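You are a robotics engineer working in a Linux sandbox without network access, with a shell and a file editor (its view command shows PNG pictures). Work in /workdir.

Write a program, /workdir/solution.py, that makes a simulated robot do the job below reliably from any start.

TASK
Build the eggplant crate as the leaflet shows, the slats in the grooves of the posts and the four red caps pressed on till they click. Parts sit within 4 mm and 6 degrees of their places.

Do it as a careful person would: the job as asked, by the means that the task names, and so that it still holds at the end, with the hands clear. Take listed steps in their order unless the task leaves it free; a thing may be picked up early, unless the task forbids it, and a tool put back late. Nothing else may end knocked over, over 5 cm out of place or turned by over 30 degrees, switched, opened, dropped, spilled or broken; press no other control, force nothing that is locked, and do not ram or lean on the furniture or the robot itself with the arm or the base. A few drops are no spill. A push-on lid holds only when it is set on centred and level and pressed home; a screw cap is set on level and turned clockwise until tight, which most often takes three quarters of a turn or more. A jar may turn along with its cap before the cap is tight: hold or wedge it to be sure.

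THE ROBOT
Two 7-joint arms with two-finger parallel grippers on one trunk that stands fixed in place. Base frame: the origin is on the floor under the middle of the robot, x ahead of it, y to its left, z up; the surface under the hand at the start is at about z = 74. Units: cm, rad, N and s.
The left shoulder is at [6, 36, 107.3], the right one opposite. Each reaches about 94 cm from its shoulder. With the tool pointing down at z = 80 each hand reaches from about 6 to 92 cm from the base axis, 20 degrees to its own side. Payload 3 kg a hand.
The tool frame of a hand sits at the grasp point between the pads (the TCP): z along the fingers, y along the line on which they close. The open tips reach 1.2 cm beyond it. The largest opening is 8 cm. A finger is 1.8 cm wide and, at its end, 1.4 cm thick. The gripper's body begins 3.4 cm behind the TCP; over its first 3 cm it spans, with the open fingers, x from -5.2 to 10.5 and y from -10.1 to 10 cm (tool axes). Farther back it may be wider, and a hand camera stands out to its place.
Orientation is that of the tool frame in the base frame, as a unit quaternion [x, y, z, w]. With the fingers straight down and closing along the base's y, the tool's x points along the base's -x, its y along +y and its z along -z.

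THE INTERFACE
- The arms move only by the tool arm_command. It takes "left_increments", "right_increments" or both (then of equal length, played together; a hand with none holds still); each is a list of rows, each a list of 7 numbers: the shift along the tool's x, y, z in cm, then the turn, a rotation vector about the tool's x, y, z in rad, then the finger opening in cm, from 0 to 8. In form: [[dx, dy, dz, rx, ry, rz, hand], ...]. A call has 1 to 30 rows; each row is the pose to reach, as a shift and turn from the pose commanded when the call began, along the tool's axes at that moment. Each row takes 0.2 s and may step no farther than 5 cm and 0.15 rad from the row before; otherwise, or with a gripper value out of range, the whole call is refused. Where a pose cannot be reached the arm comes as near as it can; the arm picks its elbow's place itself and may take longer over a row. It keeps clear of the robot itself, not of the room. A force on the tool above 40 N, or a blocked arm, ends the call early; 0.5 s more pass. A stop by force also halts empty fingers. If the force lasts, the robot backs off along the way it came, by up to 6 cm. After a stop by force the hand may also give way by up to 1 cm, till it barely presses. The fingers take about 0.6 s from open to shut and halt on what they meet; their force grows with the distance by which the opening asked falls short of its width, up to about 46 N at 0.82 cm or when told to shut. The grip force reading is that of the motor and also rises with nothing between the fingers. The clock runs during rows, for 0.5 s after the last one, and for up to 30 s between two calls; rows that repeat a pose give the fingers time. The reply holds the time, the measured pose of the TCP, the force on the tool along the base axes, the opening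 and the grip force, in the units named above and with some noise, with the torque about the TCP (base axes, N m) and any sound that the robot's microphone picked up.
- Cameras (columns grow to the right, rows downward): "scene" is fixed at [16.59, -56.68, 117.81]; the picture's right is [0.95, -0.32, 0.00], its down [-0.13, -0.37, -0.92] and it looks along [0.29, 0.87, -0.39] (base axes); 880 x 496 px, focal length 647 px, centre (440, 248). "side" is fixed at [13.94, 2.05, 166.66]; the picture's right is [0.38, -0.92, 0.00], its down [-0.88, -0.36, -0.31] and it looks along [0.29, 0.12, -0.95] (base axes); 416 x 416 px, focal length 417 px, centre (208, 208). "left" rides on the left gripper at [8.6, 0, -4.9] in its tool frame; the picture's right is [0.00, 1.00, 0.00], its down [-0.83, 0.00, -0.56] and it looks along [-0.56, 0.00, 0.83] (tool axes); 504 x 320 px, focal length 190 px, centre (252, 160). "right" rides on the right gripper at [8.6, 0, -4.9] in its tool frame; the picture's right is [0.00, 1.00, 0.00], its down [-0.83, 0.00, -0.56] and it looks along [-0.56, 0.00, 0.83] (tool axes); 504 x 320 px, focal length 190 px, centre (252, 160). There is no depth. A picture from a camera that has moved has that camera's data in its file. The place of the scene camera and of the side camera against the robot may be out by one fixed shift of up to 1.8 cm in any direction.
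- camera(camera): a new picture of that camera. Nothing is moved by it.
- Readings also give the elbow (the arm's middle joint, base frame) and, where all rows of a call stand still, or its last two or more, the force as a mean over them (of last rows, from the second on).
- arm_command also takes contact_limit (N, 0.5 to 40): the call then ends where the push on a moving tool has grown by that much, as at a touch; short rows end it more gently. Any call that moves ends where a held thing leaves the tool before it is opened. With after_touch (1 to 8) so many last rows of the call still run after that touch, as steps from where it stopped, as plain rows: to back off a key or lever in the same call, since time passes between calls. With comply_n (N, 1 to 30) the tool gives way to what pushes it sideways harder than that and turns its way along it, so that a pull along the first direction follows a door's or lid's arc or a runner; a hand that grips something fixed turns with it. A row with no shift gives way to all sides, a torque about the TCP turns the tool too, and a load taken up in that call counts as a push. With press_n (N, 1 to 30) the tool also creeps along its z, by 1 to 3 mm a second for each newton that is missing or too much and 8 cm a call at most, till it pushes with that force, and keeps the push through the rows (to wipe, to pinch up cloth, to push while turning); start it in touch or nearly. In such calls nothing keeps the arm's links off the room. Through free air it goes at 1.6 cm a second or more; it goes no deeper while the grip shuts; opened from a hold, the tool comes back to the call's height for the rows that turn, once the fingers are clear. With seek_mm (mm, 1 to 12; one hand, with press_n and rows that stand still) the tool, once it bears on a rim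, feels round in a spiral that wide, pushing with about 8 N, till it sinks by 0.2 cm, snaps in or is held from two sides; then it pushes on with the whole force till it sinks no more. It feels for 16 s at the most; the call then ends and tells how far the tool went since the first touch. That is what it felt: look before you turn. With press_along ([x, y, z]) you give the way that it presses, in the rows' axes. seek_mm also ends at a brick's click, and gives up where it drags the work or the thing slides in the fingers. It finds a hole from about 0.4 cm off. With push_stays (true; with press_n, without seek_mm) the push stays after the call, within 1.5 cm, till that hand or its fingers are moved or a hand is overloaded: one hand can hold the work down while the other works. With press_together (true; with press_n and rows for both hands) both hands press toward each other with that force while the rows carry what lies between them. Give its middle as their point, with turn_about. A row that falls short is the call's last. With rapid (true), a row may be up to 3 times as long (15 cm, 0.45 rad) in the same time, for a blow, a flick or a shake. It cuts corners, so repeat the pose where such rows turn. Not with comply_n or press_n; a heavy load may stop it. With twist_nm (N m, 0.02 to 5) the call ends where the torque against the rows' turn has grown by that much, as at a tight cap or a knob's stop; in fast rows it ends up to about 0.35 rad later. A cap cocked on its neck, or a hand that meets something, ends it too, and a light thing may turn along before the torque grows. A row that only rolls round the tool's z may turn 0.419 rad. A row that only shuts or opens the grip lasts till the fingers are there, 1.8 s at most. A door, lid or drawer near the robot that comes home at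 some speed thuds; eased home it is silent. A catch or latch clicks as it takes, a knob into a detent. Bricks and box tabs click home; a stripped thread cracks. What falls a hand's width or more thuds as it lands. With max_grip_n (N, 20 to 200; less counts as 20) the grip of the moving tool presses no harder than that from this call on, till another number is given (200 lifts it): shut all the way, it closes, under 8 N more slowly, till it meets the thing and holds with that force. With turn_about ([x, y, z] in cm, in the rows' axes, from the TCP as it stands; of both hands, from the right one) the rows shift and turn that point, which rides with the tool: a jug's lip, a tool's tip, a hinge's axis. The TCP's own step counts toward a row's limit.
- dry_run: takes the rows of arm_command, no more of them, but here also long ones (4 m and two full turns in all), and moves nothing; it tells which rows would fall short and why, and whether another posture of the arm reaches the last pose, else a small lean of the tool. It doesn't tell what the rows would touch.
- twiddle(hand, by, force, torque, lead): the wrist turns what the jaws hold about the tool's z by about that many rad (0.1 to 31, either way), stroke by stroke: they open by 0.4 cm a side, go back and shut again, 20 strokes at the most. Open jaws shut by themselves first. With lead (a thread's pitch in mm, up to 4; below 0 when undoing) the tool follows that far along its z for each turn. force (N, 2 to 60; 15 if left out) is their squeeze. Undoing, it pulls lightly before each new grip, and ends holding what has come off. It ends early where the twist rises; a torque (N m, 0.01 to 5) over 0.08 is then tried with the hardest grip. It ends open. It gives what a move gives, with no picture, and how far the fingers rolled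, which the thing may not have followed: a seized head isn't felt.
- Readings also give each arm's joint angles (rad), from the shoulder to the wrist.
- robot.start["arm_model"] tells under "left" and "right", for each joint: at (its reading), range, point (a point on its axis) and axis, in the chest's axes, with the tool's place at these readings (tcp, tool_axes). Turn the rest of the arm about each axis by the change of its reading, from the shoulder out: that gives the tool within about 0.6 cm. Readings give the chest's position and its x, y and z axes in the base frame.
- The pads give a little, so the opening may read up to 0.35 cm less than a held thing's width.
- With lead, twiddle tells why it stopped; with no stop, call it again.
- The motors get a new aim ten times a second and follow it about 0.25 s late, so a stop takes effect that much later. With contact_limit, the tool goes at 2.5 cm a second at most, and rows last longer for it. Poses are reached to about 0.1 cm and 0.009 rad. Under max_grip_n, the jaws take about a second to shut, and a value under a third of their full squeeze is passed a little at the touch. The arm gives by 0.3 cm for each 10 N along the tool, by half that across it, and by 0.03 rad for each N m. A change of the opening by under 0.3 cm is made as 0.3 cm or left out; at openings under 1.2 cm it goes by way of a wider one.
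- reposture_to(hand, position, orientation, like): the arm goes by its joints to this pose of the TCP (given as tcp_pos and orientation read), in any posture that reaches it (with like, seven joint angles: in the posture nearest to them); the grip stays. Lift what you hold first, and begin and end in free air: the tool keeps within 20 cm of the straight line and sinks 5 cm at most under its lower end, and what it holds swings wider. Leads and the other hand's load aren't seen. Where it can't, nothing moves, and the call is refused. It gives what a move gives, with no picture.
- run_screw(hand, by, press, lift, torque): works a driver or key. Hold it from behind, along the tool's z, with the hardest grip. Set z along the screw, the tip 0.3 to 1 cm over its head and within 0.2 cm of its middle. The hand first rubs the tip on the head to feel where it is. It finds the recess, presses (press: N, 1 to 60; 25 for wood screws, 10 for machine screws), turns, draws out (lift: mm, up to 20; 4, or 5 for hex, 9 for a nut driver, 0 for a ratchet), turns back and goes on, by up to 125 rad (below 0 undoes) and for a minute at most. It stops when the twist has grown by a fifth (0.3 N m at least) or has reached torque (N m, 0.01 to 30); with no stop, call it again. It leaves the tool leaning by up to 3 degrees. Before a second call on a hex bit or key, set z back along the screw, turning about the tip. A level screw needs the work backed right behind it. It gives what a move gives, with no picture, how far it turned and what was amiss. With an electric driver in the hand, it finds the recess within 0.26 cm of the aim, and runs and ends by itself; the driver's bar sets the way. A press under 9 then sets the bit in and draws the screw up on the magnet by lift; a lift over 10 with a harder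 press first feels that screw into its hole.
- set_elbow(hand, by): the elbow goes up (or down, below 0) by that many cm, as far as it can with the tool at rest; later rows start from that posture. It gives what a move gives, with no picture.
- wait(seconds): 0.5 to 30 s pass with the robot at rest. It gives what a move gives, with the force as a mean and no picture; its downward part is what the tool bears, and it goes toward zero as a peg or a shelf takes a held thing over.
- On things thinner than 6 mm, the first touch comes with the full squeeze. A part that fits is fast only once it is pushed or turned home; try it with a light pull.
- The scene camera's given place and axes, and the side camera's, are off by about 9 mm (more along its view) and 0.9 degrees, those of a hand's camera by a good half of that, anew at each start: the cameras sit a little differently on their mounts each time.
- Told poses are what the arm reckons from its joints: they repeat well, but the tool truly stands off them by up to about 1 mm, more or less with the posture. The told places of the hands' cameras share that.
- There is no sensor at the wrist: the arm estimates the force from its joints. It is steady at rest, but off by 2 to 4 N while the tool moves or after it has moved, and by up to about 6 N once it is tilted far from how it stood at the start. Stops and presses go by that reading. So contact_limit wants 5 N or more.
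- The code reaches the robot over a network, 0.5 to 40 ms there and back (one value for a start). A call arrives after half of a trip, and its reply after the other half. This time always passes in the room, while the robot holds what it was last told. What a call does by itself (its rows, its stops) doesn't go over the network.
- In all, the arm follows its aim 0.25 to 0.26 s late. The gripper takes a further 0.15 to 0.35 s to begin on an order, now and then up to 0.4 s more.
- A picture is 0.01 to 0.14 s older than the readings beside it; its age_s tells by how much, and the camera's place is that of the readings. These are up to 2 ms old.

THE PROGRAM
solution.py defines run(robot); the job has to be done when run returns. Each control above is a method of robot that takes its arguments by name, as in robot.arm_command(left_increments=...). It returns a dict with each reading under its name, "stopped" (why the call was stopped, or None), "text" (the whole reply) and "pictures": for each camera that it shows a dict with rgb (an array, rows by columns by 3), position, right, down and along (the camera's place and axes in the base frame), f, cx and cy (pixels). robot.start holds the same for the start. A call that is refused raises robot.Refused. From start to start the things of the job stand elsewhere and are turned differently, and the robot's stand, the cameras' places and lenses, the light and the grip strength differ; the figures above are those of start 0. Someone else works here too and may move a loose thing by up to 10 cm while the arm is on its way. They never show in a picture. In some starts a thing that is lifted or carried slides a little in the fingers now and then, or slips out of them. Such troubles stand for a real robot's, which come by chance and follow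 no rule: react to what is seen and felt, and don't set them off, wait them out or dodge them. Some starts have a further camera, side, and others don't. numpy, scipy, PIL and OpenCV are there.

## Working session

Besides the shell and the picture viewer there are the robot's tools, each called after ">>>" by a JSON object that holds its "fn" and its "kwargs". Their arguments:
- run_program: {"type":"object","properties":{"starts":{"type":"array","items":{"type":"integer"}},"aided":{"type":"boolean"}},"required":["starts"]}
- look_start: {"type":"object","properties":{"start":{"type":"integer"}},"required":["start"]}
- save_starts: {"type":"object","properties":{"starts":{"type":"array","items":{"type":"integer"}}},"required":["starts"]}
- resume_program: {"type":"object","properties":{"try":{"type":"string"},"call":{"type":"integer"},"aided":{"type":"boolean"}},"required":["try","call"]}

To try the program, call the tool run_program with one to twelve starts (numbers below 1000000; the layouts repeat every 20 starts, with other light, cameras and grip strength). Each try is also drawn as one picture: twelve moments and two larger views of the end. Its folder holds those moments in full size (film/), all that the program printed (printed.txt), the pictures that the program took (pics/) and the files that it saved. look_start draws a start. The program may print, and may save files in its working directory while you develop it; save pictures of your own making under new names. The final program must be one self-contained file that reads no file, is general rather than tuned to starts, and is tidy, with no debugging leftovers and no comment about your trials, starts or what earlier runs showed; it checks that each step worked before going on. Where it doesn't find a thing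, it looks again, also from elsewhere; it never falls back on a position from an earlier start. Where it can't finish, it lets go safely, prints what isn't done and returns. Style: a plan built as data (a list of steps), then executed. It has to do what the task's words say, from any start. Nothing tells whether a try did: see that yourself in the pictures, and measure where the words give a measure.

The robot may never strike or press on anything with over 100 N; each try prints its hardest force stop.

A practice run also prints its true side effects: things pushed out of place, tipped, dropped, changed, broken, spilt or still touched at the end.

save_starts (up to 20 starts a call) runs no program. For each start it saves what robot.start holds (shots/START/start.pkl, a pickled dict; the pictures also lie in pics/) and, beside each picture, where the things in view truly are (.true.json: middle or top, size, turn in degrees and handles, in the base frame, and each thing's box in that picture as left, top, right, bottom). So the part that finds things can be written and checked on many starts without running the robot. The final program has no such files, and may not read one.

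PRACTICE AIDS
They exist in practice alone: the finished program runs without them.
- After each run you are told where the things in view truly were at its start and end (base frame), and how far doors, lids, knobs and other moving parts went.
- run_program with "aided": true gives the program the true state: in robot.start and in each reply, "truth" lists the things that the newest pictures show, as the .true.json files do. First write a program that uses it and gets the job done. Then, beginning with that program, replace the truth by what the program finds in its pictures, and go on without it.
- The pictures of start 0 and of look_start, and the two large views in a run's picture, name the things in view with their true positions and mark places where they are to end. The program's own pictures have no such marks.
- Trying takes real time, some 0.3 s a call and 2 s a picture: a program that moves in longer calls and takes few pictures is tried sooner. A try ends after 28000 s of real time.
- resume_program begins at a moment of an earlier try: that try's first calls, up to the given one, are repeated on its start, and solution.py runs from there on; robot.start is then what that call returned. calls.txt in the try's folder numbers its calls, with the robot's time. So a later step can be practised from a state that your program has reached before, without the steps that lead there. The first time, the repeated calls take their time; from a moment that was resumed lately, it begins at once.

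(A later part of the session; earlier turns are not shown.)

>>> {"fn": "run_program", "kwargs": {"starts": [0,1,2,3,4,5,6,7,10,11,12,13], "aided": true}}

```text
start 0: the program ran to its end; ended at 508 s after 236 calls; force stops 0; side effects: cr short3 is still touched; picture: runs/014_start0/film.png
truly, at the start (base frame, cm): crate floor middle [54.3, 16.8, 75.6], turned -86.0 degrees; corner post middle [36.4, 22.7, 80.1], turned -92.0 degrees; corner post middle [36.2, 17.3, 80.1], turned -2.0 degrees; corner post middle [36.1, 11.9, 80.1], turned -92.0 degrees; corner post middle [35.9, 6.5, 80.1], turned 178.0 degrees; long slat middle [45.6, 43.6, 77.0], turned -13.0 degrees; short slat middle [39.7, -1.2, 77.0], turned -5.0 degrees; long slat middle [44.8, 40.3, 77.0], turned -13.0 degrees; short slat middle [39.4, -4.6, 77.0], turned -5.0 degrees; long slat middle [44.0, 36.9, 77.0], turned -13.0 degrees; short slat middle [39.1, -7.9, 77.0], turned -5.0 degrees; long slat middle [43.2, 33.6, 77.0], turned -13.0 degrees; short slat middle [38.8, -11.3, 77.0], turned -5.0 degrees; divider middle [38.5, -14.7, 78.9], turned -5.0 degrees; corner cap middle [29.8, 19.1, 75.2], turned -141.0 degrees; corner cap middle [29.7, 34.9, 74.8], turned -82.0 degrees
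truly, at the end (base frame, cm): crate floor middle [54.2, 16.8, 75.6], turned -86.0 degrees; corner post middle [47.5, 26.0, 80.0], turned -86.0 degrees; corner post middle [48.7, 7.0, 80.0], turned 4.0 degrees; corner post middle [59.8, 26.7, 80.0], turned -176.0 degrees; corner post middle [61.0, 7.8, 80.0], turned 94.0 degrees; long slat middle [48.1, 16.5, 82.4], turned -87.0 degrees; short slat middle [54.8, 7.4, 78.0], turned 4.0 degrees; long slat middle [60.4, 17.3, 82.4], turned -86.0 degrees; short slat middle [53.7, 26.4, 78.0], turned 3.0 degrees; long slat middle [48.1, 16.4, 78.0], turned -86.0 degrees; short slat middle [54.8, 7.4, 82.4], turned 4.0 degrees; long slat middle [60.4, 17.2, 78.0], turned -87.0 degrees; short slat middle [49.0, 14.7, 89.2], turned 1.0 degrees; divider middle [33.9, -14.3, 78.9], turned -5.0 degrees; corner cap middle [29.8, 19.1, 75.2], turned -141.0 degrees; corner cap middle [29.7, 34.9, 74.8], turned -82.0 degrees
FAILED Trouble('the left hand stopped on its way: stopped in row 13 (left hand): the arm was blocked (forearm on something outside); the commanded pose is now the measured one')
time 571

start 1: the program ran to its end; ended at 536 s after 233 calls; force stops 0; side effects: none; picture: runs/014_start1/film.png
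truly, at the start (base frame, cm): crate floor middle [51.1, 14.4, 75.6], turned -89.0 degrees; corner post middle [38.2, 23.8, 80.1], turned -96.0 degrees; corner post middle [37.6, 18.4, 80.1], turned -6.0 degrees; corner post middle [37.1, 13.0, 80.1], turned -96.0 degrees; corner post middle [36.5, 7.6, 80.1], turned 174.0 degrees; long slat middle [47.9, 45.3, 77.0], turned 11.0 degrees; short slat middle [46.8, -1.6, 77.0], turned -4.0 degrees; long slat middle [48.5, 41.9, 77.0], turned 11.0 degrees; short slat middle [46.5, -5.0, 77.0], turned -4.0 degrees; long slat middle [49.2, 38.6, 77.0], turned 11.0 degrees; short slat middle [46.3, -8.4, 77.0], turned -4.0 degrees; long slat middle [49.8, 35.2, 77.0], turned 11.0 degrees; short slat middle [46.0, -11.8, 77.0], turned -4.0 degrees; divider middle [45.8, -15.1, 78.9], turned -4.0 degrees; corner cap middle [33.8, 32.8, 74.8], turned 101.0 degrees; corner cap middle [29.5, 19.9, 75.2], turned -40.0 degrees
truly, at the end (base frame, cm): crate floor middle [51.1, 14.3, 75.6], turned -89.0 degrees; corner post middle [44.7, 23.7, 80.0], turned -89.0 degrees; corner post middle [45.1, 4.6, 80.0], turned 1.0 degrees; corner post middle [57.1, 23.9, 80.0], turned -179.0 degrees; corner post middle [57.5, 4.9, 80.0], turned 91.0 degrees; long slat middle [44.9, 14.2, 82.4], turned -89.0 degrees; short slat middle [51.3, 4.7, 78.0], turned 1.0 degrees; long slat middle [57.3, 14.4, 82.4], turned -89.0 degrees; short slat middle [50.8, 23.8, 78.0], turned 1.0 degrees; long slat middle [44.9, 14.1, 78.0], turned -89.0 degrees; short slat middle [46.3, -8.4, 77.0], turned -4.0 degrees; long slat middle [57.3, 14.4, 78.0], turned -89.0 degrees; short slat middle [37.2, -10.7, 77.2], turned -7.0 degrees; divider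 middle [50.4, -15.6, 78.9], turned -4.0 degrees; corner cap middle [33.8, 32.8, 74.8], turned 101.0 degrees; corner cap middle [29.5, 19.9, 75.2], turned -40.0 degrees
FAILED Trouble('the short slat is lost')
time 668

start 2: the program ran to its end; ended at 796 s after 346 calls; force stops 0; side effects: none; picture: runs/014_start2/film.png
truly, at the start (base frame, cm): crate floor middle [56.0, 22.1, 75.6], turned -88.0 degrees; corner post middle [41.9, 29.2, 80.1], turned -91.0 degrees; corner post middle [41.8, 23.8, 80.1], turned -1.0 degrees; corner post middle [41.7, 18.4, 80.1], turned -91.0 degrees; corner post middle [41.7, 13.0, 80.1], turned 179.0 degrees; long slat middle [53.7, 50.9, 77.0], turned -4.0 degrees; short slat middle [49.1, 6.7, 77.0], turned 4.0 degrees; long slat middle [53.5, 47.5, 77.0], turned -4.0 degrees; short slat middle [49.3, 3.3, 77.0], turned 4.0 degrees; long slat middle [53.3, 44.1, 77.0], turned -4.0 degrees; short slat middle [49.6, -0.1, 77.0], turned 4.0 degrees; long slat middle [53.1, 40.7, 77.0], turned -4.0 degrees; short slat middle [49.8, -3.5, 77.0], turned 4.0 degrees; divider middle [50.0, -6.9, 78.9], turned 4.0 degrees; corner cap middle [34.3, 7.7, 74.8], turned -97.0 degrees; corner cap middle [36.2, 2.4, 74.8], turned 95.0 degrees
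truly, at the end (base frame, cm): crate floor middle [56.0, 22.0, 75.6], turned -88.0 degrees; corner post middle [49.5, 31.3, 80.0], turned -88.0 degrees; corner post middle [50.1, 12.3, 80.0], turned 2.0 degrees; corner post middle [62.0, 31.6, 80.0], turned -178.0 degrees; corner post middle [62.5, 12.7, 80.0], turned 92.0 degrees; long slat middle [49.8, 21.8, 82.4], turned -88.0 degrees; short slat middle [56.3, 12.5, 82.4], turned 2.0 degrees; long slat middle [62.2, 22.1, 82.4], turned -88.0 degrees; short slat middle [55.8, 31.4, 82.4], turned 2.0 degrees; long slat middle [49.8, 21.7, 78.0], turned -88.0 degrees; short slat middle [55.8, 31.5, 78.0], turned 2.0 degrees; long slat middle [62.2, 22.1, 78.0], turned -88.0 degrees; short slat middle [56.3, 12.5, 78.0], turned 2.0 degrees; divider middle [56.0, 22.0, 79.9], turned 2.0 degrees; corner cap middle [62.0, 31.6, 85.6], turned -87.0 degrees; corner cap middle [50.1, 12.3, 85.6], turned 92.0 degrees
time 1055

start 3: the program ran to its end; ended at 740 s after 346 calls; force stops 0; side effects: none; picture: runs/014_start3/film.png
truly, at the start (base frame, cm): crate floor middle [58.2, 21.5, 75.6], turned -87.0 degrees; corner post middle [42.0, 29.8, 80.1], turned -79.0 degrees; corner post middle [43.0, 24.5, 80.1], turned 11.0 degrees; corner post middle [44.0, 19.2, 80.1], turned -79.0 degrees; corner post middle [44.9, 13.9, 80.1], turned -169.0 degrees; long slat middle [49.4, 50.7, 77.0], turned 23.0 degrees; short slat middle [49.4, 4.4, 77.0], turned 9.0 degrees; long slat middle [50.7, 47.6, 77.0], turned 23.0 degrees; short slat middle [50.0, 1.1, 77.0], turned 9.0 degrees; long slat middle [52.1, 44.5, 77.0], turned 23.0 degrees; short slat middle [50.5, -2.3, 77.0], turned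 9.0 degrees; long slat middle [53.4, 41.4, 77.0], turned 23.0 degrees; short slat middle [51.1, -5.7, 77.0], turned 9.0 degrees; divider middle [51.6, -9.0, 78.9], turned 9.0 degrees; corner cap middle [36.3, 39.9, 74.8], turned 145.0 degrees; corner cap middle [39.1, -2.5, 74.8], turned -55.0 degrees
truly, at the end (base frame, cm): crate floor middle [58.5, 21.2, 75.6], turned -87.0 degrees; corner post middle [51.9, 30.4, 80.0], turned -87.0 degrees; corner post middle [52.8, 11.4, 80.0], turned 2.0 degrees; corner post middle [64.3, 31.0, 80.0], turned -177.0 degrees; corner post middle [65.2, 12.0, 80.0], turned 93.0 degrees; long slat middle [52.4, 20.8, 82.4], turned -87.0 degrees; short slat middle [59.1, 11.7, 78.0], turned 3.0 degrees; long slat middle [64.7, 21.4, 82.4], turned -87.0 degrees; short slat middle [58.2, 30.7, 78.0], turned 3.0 degrees; long slat middle [52.4, 20.8, 78.0], turned -87.0 degrees; short slat middle [58.2, 30.7, 82.4], turned 3.0 degrees; long slat middle [64.7, 21.4, 78.0], turned -87.0 degrees; short slat middle [59.0, 11.7, 82.4], turned 3.0 degrees; divider middle [58.6, 21.2, 79.9], turned 3.0 degrees; corner cap middle [64.3, 31.0, 85.6], turned -178.0 degrees; corner cap middle [65.2, 12.0, 85.6], turned -88.0 degrees
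time 815

start 4: the program ran to its end; ended at 719 s after 325 calls; force stops 0; side effects: none; picture: runs/014_start4/film.png
truly, at the start (base frame, cm): crate floor middle [51.0, 14.3, 75.6], turned -92.0 degrees; corner post middle [36.9, 22.4, 80.1], turned -88.0 degrees; corner post middle [37.1, 17.0, 80.1], turned 2.0 degrees; corner post middle [37.2, 11.6, 80.1], turned -88.0 degrees; corner post middle [37.4, 6.2, 80.1], turned -178.0 degrees; long slat middle [53.8, 41.7, 77.0], turned -16.0 degrees; short slat middle [54.2, -4.8, 77.0], turned -6.0 degrees; long slat middle [52.8, 38.5, 77.0], turned -16.0 degrees; short slat middle [53.8, -8.2, 77.0], turned -6.0 degrees; long slat middle [51.9, 35.2, 77.0], turned -16.0 degrees; short slat middle [53.5, -11.6, 77.0], turned -6.0 degrees; long slat middle [50.9, 31.9, 77.0], turned -16.0 degrees; short slat middle [53.1, -14.9, 77.0], turned -6.0 degrees; divider middle [52.7, -18.3, 78.9], turned -6.0 degrees; corner cap middle [36.4, 43.7, 74.8], turned 88.0 degrees; corner cap middle [37.1, 36.9, 74.8], turned -112.0 degrees
truly, at the end (base frame, cm): crate floor middle [51.1, 14.3, 75.6], turned -92.0 degrees; corner post middle [45.3, 24.0, 80.0], turned -92.0 degrees; corner post middle [44.6, 5.0, 80.0], turned -2.0 degrees; corner post middle [57.7, 23.5, 80.0], turned 177.0 degrees; corner post middle [56.9, 4.5, 80.0], turned 89.0 degrees; long slat middle [44.9, 14.5, 82.4], turned -92.0 degrees; short slat middle [50.7, 4.8, 78.0], turned 178.0 degrees; long slat middle [57.3, 14.0, 82.4], turned -92.0 degrees; short slat middle [51.5, 23.7, 78.0], turned -2.0 degrees; long slat middle [44.9, 14.5, 78.0], turned -92.0 degrees; short slat middle [50.8, 4.8,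 82.4], turned -3.0 degrees; long slat middle [57.3, 14.0, 78.0], turned -92.0 degrees; short slat middle [51.5, 23.8, 82.4], turned -2.0 degrees; divider middle [51.0, 14.2, 79.9], turned -2.0 degrees; corner cap middle [57.7, 23.5, 85.6], turned 87.0 degrees; corner cap middle [44.6, 5.0, 85.6], turned -92.0 degrees
time 946

start 5: the program ran to its end; ended at 538 s after 249 calls; force stops 0; side effects: none; picture: runs/014_start5/film.png
truly, at the start (base frame, cm): crate floor middle [53.1, 20.0, 75.6], turned -88.0 degrees; corner post middle [40.2, 28.4, 80.1], turned -90.0 degrees; corner post middle [40.2, 23.0, 80.1], turned 0.0 degrees; corner post middle [40.2, 17.6, 80.1], turned -90.0 degrees; corner post middle [40.3, 12.2, 80.1], turned -180.0 degrees; long slat middle [51.1, 50.0, 77.0], turned 8.0 degrees; short slat middle [54.3, 4.7, 77.0], turned 1.0 degrees; long slat middle [51.6, 46.6, 77.0], turned 8.0 degrees; short slat middle [54.4, 1.3, 77.0], turned 1.0 degrees; long slat middle [52.0, 43.2, 77.0], turned 8.0 degrees; short slat middle [54.4, -2.1, 77.0], turned 1.0 degrees; long slat middle [52.5, 39.9, 77.0], turned 8.0 degrees; short slat middle [54.5, -5.5, 77.0], turned 1.0 degrees; divider middle [54.5, -8.9, 78.9], turned 1.0 degrees; corner cap middle [32.7, 22.7, 75.2], turned 94.0 degrees; corner cap middle [38.1, 48.7, 74.8], turned -164.0 degrees
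truly, at the end (base frame, cm): crate floor middle [53.1, 20.0, 75.6], turned -89.0 degrees; corner post middle [46.7, 29.3, 80.0], turned -87.0 degrees; corner post middle [47.2, 10.3, 80.0], turned 0.0 degrees; corner post middle [59.1, 29.6, 80.0], turned -178.0 degrees; corner post middle [59.6, 10.6, 80.0], turned 91.0 degrees; long slat middle [47.0, 19.8, 82.4], turned -89.0 degrees; short slat middle [53.5, 10.4, 78.0], turned 1.0 degrees; long slat middle [59.4, 20.0, 82.4], turned -89.0 degrees; short slat middle [53.0, 29.5, 78.0], turned 1.0 degrees; long slat middle [47.0, 19.7, 78.0], turned -88.0 degrees; short slat middle [54.2, 23.4, 77.2], turned 123.0 degrees; long slat middle [59.4, 20.0, 78.0], turned -88.0 degrees; short slat middle [53.5, 10.4, 82.4], turned -179.0 degrees; divider middle [59.1, -8.8, 78.9], turned 1.0 degrees; corner cap middle [32.7, 22.7, 75.2], turned 94.0 degrees; corner cap middle [38.1, 48.7, 74.8], turned -164.0 degrees
FAILED Trouble('the short slat is lost')
time 578

start 6: the program ran to its end; ended at 359 s after 176 calls; force stops 0; side effects: cr short1 is still touched; picture: runs/014_start6/film.png
truly, at the start (base frame, cm): crate floor middle [53.4, 14.6, 75.6], turned -84.0 degrees; corner post middle [38.0, 23.9, 80.1], turned -93.0 degrees; corner post middle [37.7, 18.5, 80.1], turned -3.0 degrees; corner post middle [37.5, 13.1, 80.1], turned -93.0 degrees; corner post middle [37.2, 7.7, 80.1], turned 177.0 degrees; long slat middle [50.8, 44.9, 77.0], turned -8.0 degrees; short slat middle [48.3, -4.7, 77.0], turned 25.0 degrees; long slat middle [50.3, 41.5, 77.0], turned -8.0 degrees; short slat middle [49.7, -7.7, 77.0], turned 25.0 degrees; long slat middle [49.9, 38.2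, 77.0], turned -8.0 degrees; short slat middle [51.2, -10.8, 77.0], turned 25.0 degrees; long slat middle [49.4, 34.8, 77.0], turned -8.0 degrees; short slat middle [52.6, -13.9, 77.0], turned 25.0 degrees; divider middle [54.1, -17.0, 78.9], turned 25.0 degrees; corner cap middle [33.6, 36.0, 74.8], turned 34.0 degrees; corner cap middle [29.1, 14.7, 75.1], turned -6.0 degrees
truly, at the end (base frame, cm): crate floor middle [53.3, 14.9, 75.6], turned -83.0 degrees; corner post middle [46.1, 23.6, 80.0], turned -81.0 degrees; corner post middle [48.3, 4.7, 80.0], turned 7.0 degrees; corner post middle [58.4, 25.1, 80.0], turned -173.0 degrees; corner post middle [60.7, 6.2, 80.0], turned 97.0 degrees; long slat middle [50.9, 45.2, 77.0], turned -8.0 degrees; short slat middle [54.5, 5.5, 78.0], turned 7.0 degrees; long slat middle [47.2, 14.2, 78.0], turned -83.0 degrees; short slat middle [52.2, 24.7, 88.8], turned 6.0 degrees; long slat middle [59.5, 15.7, 78.0], turned -83.0 degrees; short slat middle [51.0, -10.4, 77.0], turned 25.0 degrees; long slat middle [49.4, 35.1, 77.0], turned -8.0 degrees; short slat middle [52.4, -13.5, 77.0], turned 25.0 degrees; divider middle [53.8, -16.5, 78.9], turned 25.0 degrees; corner cap middle [33.6, 36.0, 74.8], turned 34.0 degrees; corner cap middle [29.1, 14.7, 75.1], turned -6.0 degrees
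FAILED Trouble('the short slat does not go in')
time 414

start 7: the program ran to its end; ended at 600 s after 282 calls; force stops 0; side effects: none; picture: runs/014_start7/film.png
truly, at the start (base frame, cm): crate floor middle [52.2, 19.3, 75.6], turned 178.0 degrees; corner post middle [36.5, 23.8, 80.1], turned -90.0 degrees; corner post middle [36.5, 18.4, 80.1], turned 0.0 degrees; corner post middle [36.5, 13.0, 80.1], turned -90.0 degrees; corner post middle [36.5, 7.6, 80.1], turned -180.0 degrees; long slat middle [43.8, 42.2, 77.0], turned -1.0 degrees; short slat middle [51.4, -2.0, 77.0], turned -2.0 degrees; long slat middle [43.7, 38.8, 77.0], turned -1.0 degrees; short slat middle [51.3, -5.4, 77.0], turned -2.0 degrees; long slat middle [43.7, 35.4, 77.0], turned -1.0 degrees; short slat middle [51.2, -8.8, 77.0], turned -2.0 degrees; long slat middle [43.6, 32.0, 77.0], turned -1.0 degrees; short slat middle [51.1, -12.2, 77.0], turned -2.0 degrees; divider middle [51.0, -15.6, 78.9], turned -2.0 degrees; corner cap middle [32.4, 48.1, 74.8], turned -174.0 degrees; corner cap middle [30.6, 34.7, 74.8], turned -12.0 degrees
truly, at the end (base frame, cm): crate floor middle [52.1, 19.3, 75.6], turned 178.0 degrees; corner post middle [42.8, 25.7, 80.0], turned -92.0 degrees; corner post middle [61.8, 25.2, 80.0], turned 178.0 degrees; corner post middle [42.4, 13.3, 80.0], turned -2.0 degrees; corner post middle [61.4, 12.8, 80.0], turned 88.0 degrees; long slat middle [51.9, 13.0, 78.0], turned -2.0 degrees; short slat middle [42.6, 19.5, 78.0], turned -92.0 degrees; long slat middle [52.2, 25.5, 78.0], turned -1.0 degrees; short slat middle [61.6, 18.9, 78.0], turned 88.0 degrees; long slat middle [52.3, 25.5, 82.4], turned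 -2.0 degrees; short slat middle [42.6, 19.5, 82.4], turned 88.0 degrees; long slat middle [52.0, 13.0, 82.4], turned -2.0 degrees; short slat middle [61.5, 18.9, 82.4], turned -92.0 degrees; divider middle [52.1, 19.2, 79.9], turned -92.0 degrees; corner cap middle [32.4, 48.1, 74.8], turned -174.0 degrees; corner cap middle [30.6, 34.7, 74.8], turned -12.0 degrees
FAILED Trouble('the left hand stopped on its way: stopped in row 2 (left hand): the arm was blocked (forearm on something outside); the commanded pose is now the measured one')
time 665

start 10: the program ran to its end; ended at 765 s after 371 calls; force stops 0; side effects: cr cap0 is still touched; picture: runs/014_start10/film.png
truly, at the start (base frame, cm): crate floor middle [49.2, 14.4, 75.6], turned -86.0 degrees; corner post middle [36.8, 23.3, 80.1], turned -90.0 degrees; corner post middle [36.8, 17.9, 80.1], turned 0.0 degrees; corner post middle [36.8, 12.5, 80.1], turned -90.0 degrees; corner post middle [36.8, 7.1, 80.1], turned 180.0 degrees; long slat middle [46.6, 46.6, 77.0], turned 9.0 degrees; short slat middle [52.2, -3.5, 77.0], turned 32.0 degrees; long slat middle [47.1, 43.2, 77.0], turned 9.0 degrees; short slat middle [54.0, -6.4, 77.0], turned 32.0 degrees; long slat middle [47.7, 39.9, 77.0], turned 9.0 degrees; short slat middle [55.8, -9.3, 77.0], turned 32.0 degrees; long slat middle [48.2, 36.5, 77.0], turned 9.0 degrees; short slat middle [57.6, -12.2, 77.0], turned 32.0 degrees; divider middle [59.3, -15.1, 78.9], turned 32.0 degrees; corner cap middle [26.8, 13.8, 75.0], turned 45.0 degrees; corner cap middle [33.6, 43.1, 74.8], turned 85.0 degrees
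truly, at the end (base frame, cm): crate floor middle [49.3, 14.5, 75.6], turned -86.0 degrees; corner post middle [42.5, 23.6, 80.0], turned -86.0 degrees; corner post middle [56.2, 5.5, 80.0], turned 93.0 degrees; corner post middle [43.8, 4.6, 80.0], turned 4.0 degrees; corner post middle [54.9, 24.5, 80.0], turned -176.0 degrees; long slat middle [43.1, 14.1, 82.4], turned -86.0 degrees; short slat middle [50.1, 5.1, 78.0], turned -176.0 degrees; long slat middle [55.6, 15.0, 82.4], turned -86.0 degrees; short slat middle [48.7, 24.1, 78.0], turned 4.0 degrees; long slat middle [43.2, 14.1, 78.0], turned -86.0 degrees; short slat middle [50.1, 5.1, 82.4], turned -176.0 degrees; long slat middle [55.6, 15.1, 78.0], turned -86.0 degrees; short slat middle [48.7, 24.1, 82.4], turned -176.0 degrees; divider middle [49.3, 14.6, 79.9], turned -176.0 degrees; corner cap middle [42.5, 23.7, 87.6], turned -176.0 degrees; corner cap middle [54.9, 24.5, 85.6], turned 93.0 degrees
FAILED Trouble('the cap does not go in')
time 848

start 11: the program ran to its end; ended at 113 s after 50 calls; force stops 0; side effects: none; picture: runs/014_start11/film.png
truly, at the start (base frame, cm): crate floor middle [68.2, 20.1, 75.6], turned -98.0 degrees; corner post middle [54.2, 27.0, 80.1], turned -88.0 degrees; corner post middle [54.4, 21.6, 80.1], turned 2.0 degrees; corner post middle [54.6, 16.2, 80.1], turned -88.0 degrees; corner post middle [54.7, 10.8, 80.1], turned -178.0 degrees; long slat middle [64.9, 48.3, 77.0], turned 20.0 degrees; short slat middle [66.6, 0.9, 77.0], turned 20.0 degrees; long slat middle [66.0, 45.1, 77.0], turned 20.0 degrees; short slat middle [67.7, -2.3, 77.0], turned 20.0 degrees; long slat middle [67.2, 41.9, 77.0], turned 20.0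 degrees; short slat middle [68.9, -5.4, 77.0], turned 20.0 degrees; long slat middle [68.3, 38.7, 77.0], turned 20.0 degrees; short slat middle [70.1, -8.6, 77.0], turned 20.0 degrees; divider middle [71.3, -11.8, 78.9], turned 20.0 degrees; corner cap middle [49.8, -5.4, 74.8], turned 35.0 degrees; corner cap middle [50.1, 33.8, 74.8], turned 18.0 degrees
truly, at the end (base frame, cm): crate floor middle [68.2, 20.1, 75.6], turned -98.0 degrees; corner post middle [54.4, 33.1, 77.0], turned 92.0 degrees; corner post middle [53.7, 26.3, 78.6], turned -4.0 degrees; corner post middle [54.6, 16.2, 80.1], turned -88.0 degrees; corner post middle [54.7, 10.8, 80.1], turned -178.0 degrees; long slat middle [64.9, 48.3, 77.0], turned 20.0 degrees; short slat middle [66.6, 0.9, 77.0], turned 20.0 degrees; long slat middle [66.0, 45.1, 77.0], turned 20.0 degrees; short slat middle [67.7, -2.3, 77.0], turned 20.0 degrees; long slat middle [67.2, 41.9, 77.0], turned 20.0 degrees; short slat middle [68.9, -5.4, 77.0], turned 20.0 degrees; long slat middle [68.3, 38.7, 77.0], turned 20.0 degrees; short slat middle [70.1, -8.6, 77.0], turned 20.0 degrees; divider middle [71.3, -11.8, 78.9], turned 20.0 degrees; corner cap middle [49.8, -5.4, 74.8], turned 35.0 degrees; corner cap middle [50.1, 33.8, 74.8], turned 18.0 degrees
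FAILED Trouble('the post is lost')
time 151

start 12: the program ran to its end; ended at 467 s after 217 calls; force stops 0; side effects: none; picture: runs/014_start12/film.png
truly, at the start (base frame, cm): crate floor middle [51.0, 17.0, 75.6], turned -89.0 degrees; corner post middle [36.5, 24.3, 80.1], turned -85.0 degrees; corner post middle [36.9, 18.9, 80.1], turned 5.0 degrees; corner post middle [37.4, 13.5, 80.1], turned -85.0 degrees; corner post middle [37.8, 8.1, 80.1], turned -175.0 degrees; long slat middle [46.3, 45.4, 77.0], turned -21.0 degrees; short slat middle [46.2, -4.9, 77.0], turned 27.0 degrees; long slat middle [45.0, 42.3, 77.0], turned -21.0 degrees; short slat middle [47.7, -8.0, 77.0], turned 27.0 degrees; long slat middle [43.8, 39.1, 77.0], turned -21.0 degrees; short slat middle [49.3, -11.0, 77.0], turned 27.0 degrees; long slat middle [42.5, 35.9, 77.0], turned -21.0 degrees; short slat middle [50.9, -14.0, 77.0], turned 27.0 degrees; divider middle [52.4, -17.0, 78.9], turned 27.0 degrees; corner cap middle [28.9, 34.8, 74.8], turned 59.0 degrees; corner cap middle [31.4, 18.4, 75.2], turned -85.0 degrees
truly, at the end (base frame, cm): crate floor middle [51.1, 17.2, 75.6], turned -89.0 degrees; corner post middle [44.6, 26.6, 80.0], turned -88.0 degrees; corner post middle [45.1, 7.6, 80.0], turned 1.0 degrees; corner post middle [57.1, 26.9, 80.0], turned -179.0 degrees; corner post middle [57.5, 7.9, 80.0], turned 91.0 degrees; long slat middle [44.9, 17.1, 82.4], turned -88.0 degrees; short slat middle [51.4, 7.8, 78.0], turned 2.0 degrees; long slat middle [57.2, 17.4, 78.0], turned -89.0 degrees; short slat middle [50.9, 26.8, 78.0], turned -178.0 degrees; long slat middle [57.3, 17.5, 82.4], turned -88.0 degrees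; short slat middle [50.7, -8.6, 76.0], turned 26.0 degrees; long slat middle [44.9, 17.1, 78.0], turned -89.0 degrees; short slat middle [50.8, -13.9, 77.0], turned 28.0 degrees; divider middle [48.2, -19.0, 78.9], turned 27.0 degrees; corner cap middle [28.9, 34.8, 74.8], turned 59.0 degrees; corner cap middle [31.4, 18.4, 75.2], turned -85.0 degrees
FAILED Trouble('the left hand stopped on its way: stopped in row 7 (left hand): the arm was blocked (forearm on something outside); the commanded pose is now the measured one')
time 518

start 13: the program ran to its end; ended at 713 s after 332 calls; force stops 0; side effects: none; picture: runs/014_start13/film.png
truly, at the start (base frame, cm): crate floor middle [65.4, 25.3, 75.6], turned -91.0 degrees; corner post middle [52.5, 35.2, 80.1], turned -94.0 degrees; corner post middle [52.1, 29.8, 80.1], turned -4.0 degrees; corner post middle [51.7, 24.4, 80.1], turned -94.0 degrees; corner post middle [51.3, 19.0, 80.1], turned 176.0 degrees; long slat middle [59.5, 51.8, 77.0], turned 0.0 degrees; short slat middle [55.0, 6.8, 77.0], turned 3.0 degrees; long slat middle [59.5, 48.4, 77.0], turned 0.0 degrees; short slat middle [55.1, 3.4, 77.0], turned 3.0 degrees; long slat middle [59.5, 45.0, 77.0], turned 0.0 degrees; short slat middle [55.3, 0.0, 77.0], turned 3.0 degrees; long slat middle [59.5, 41.6, 77.0], turned 0.0 degrees; short slat middle [55.5, -3.4, 77.0], turned 3.0 degrees; divider middle [55.7, -6.8, 78.9], turned 3.0 degrees; corner cap middle [56.3, 57.9, 74.8], turned -57.0 degrees; corner cap middle [50.3, 12.2, 74.8], turned 102.0 degrees
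truly, at the end (base frame, cm): crate floor middle [65.6, 25.1, 75.6], turned -91.0 degrees; corner post middle [59.6, 34.7, 80.0], turned -91.0 degrees; corner post middle [59.3, 15.7, 80.0], turned -2.0 degrees; corner post middle [72.0, 34.4, 80.0], turned 179.0 degrees; corner post middle [71.7, 15.4, 80.0], turned 89.0 degrees; long slat middle [71.9, 25.0, 78.0], turned -91.0 degrees; short slat middle [65.5, 15.6, 78.0], turned -1.0 degrees; long slat middle [59.4, 25.3, 78.0], turned -91.0 degrees; short slat middle [65.9, 34.5, 78.0], turned -1.0 degrees; long slat middle [71.8, 25.0, 82.4], turned -91.0 degrees; short slat middle [65.5, 15.5, 82.4], turned -1.0 degrees; long slat middle [59.4, 25.2, 82.4], turned -91.0 degrees; short slat middle [65.8, 34.5, 82.4], turned -1.0 degrees; divider middle [65.6, 25.1, 79.9], turned -1.0 degrees; corner cap middle [58.8, 61.8, 74.8], turned -106.0 degrees; corner cap middle [72.0, 34.4, 85.6], turned 89.0 degrees
FAILED Trouble('the fingers missed the cap')
time 767
```

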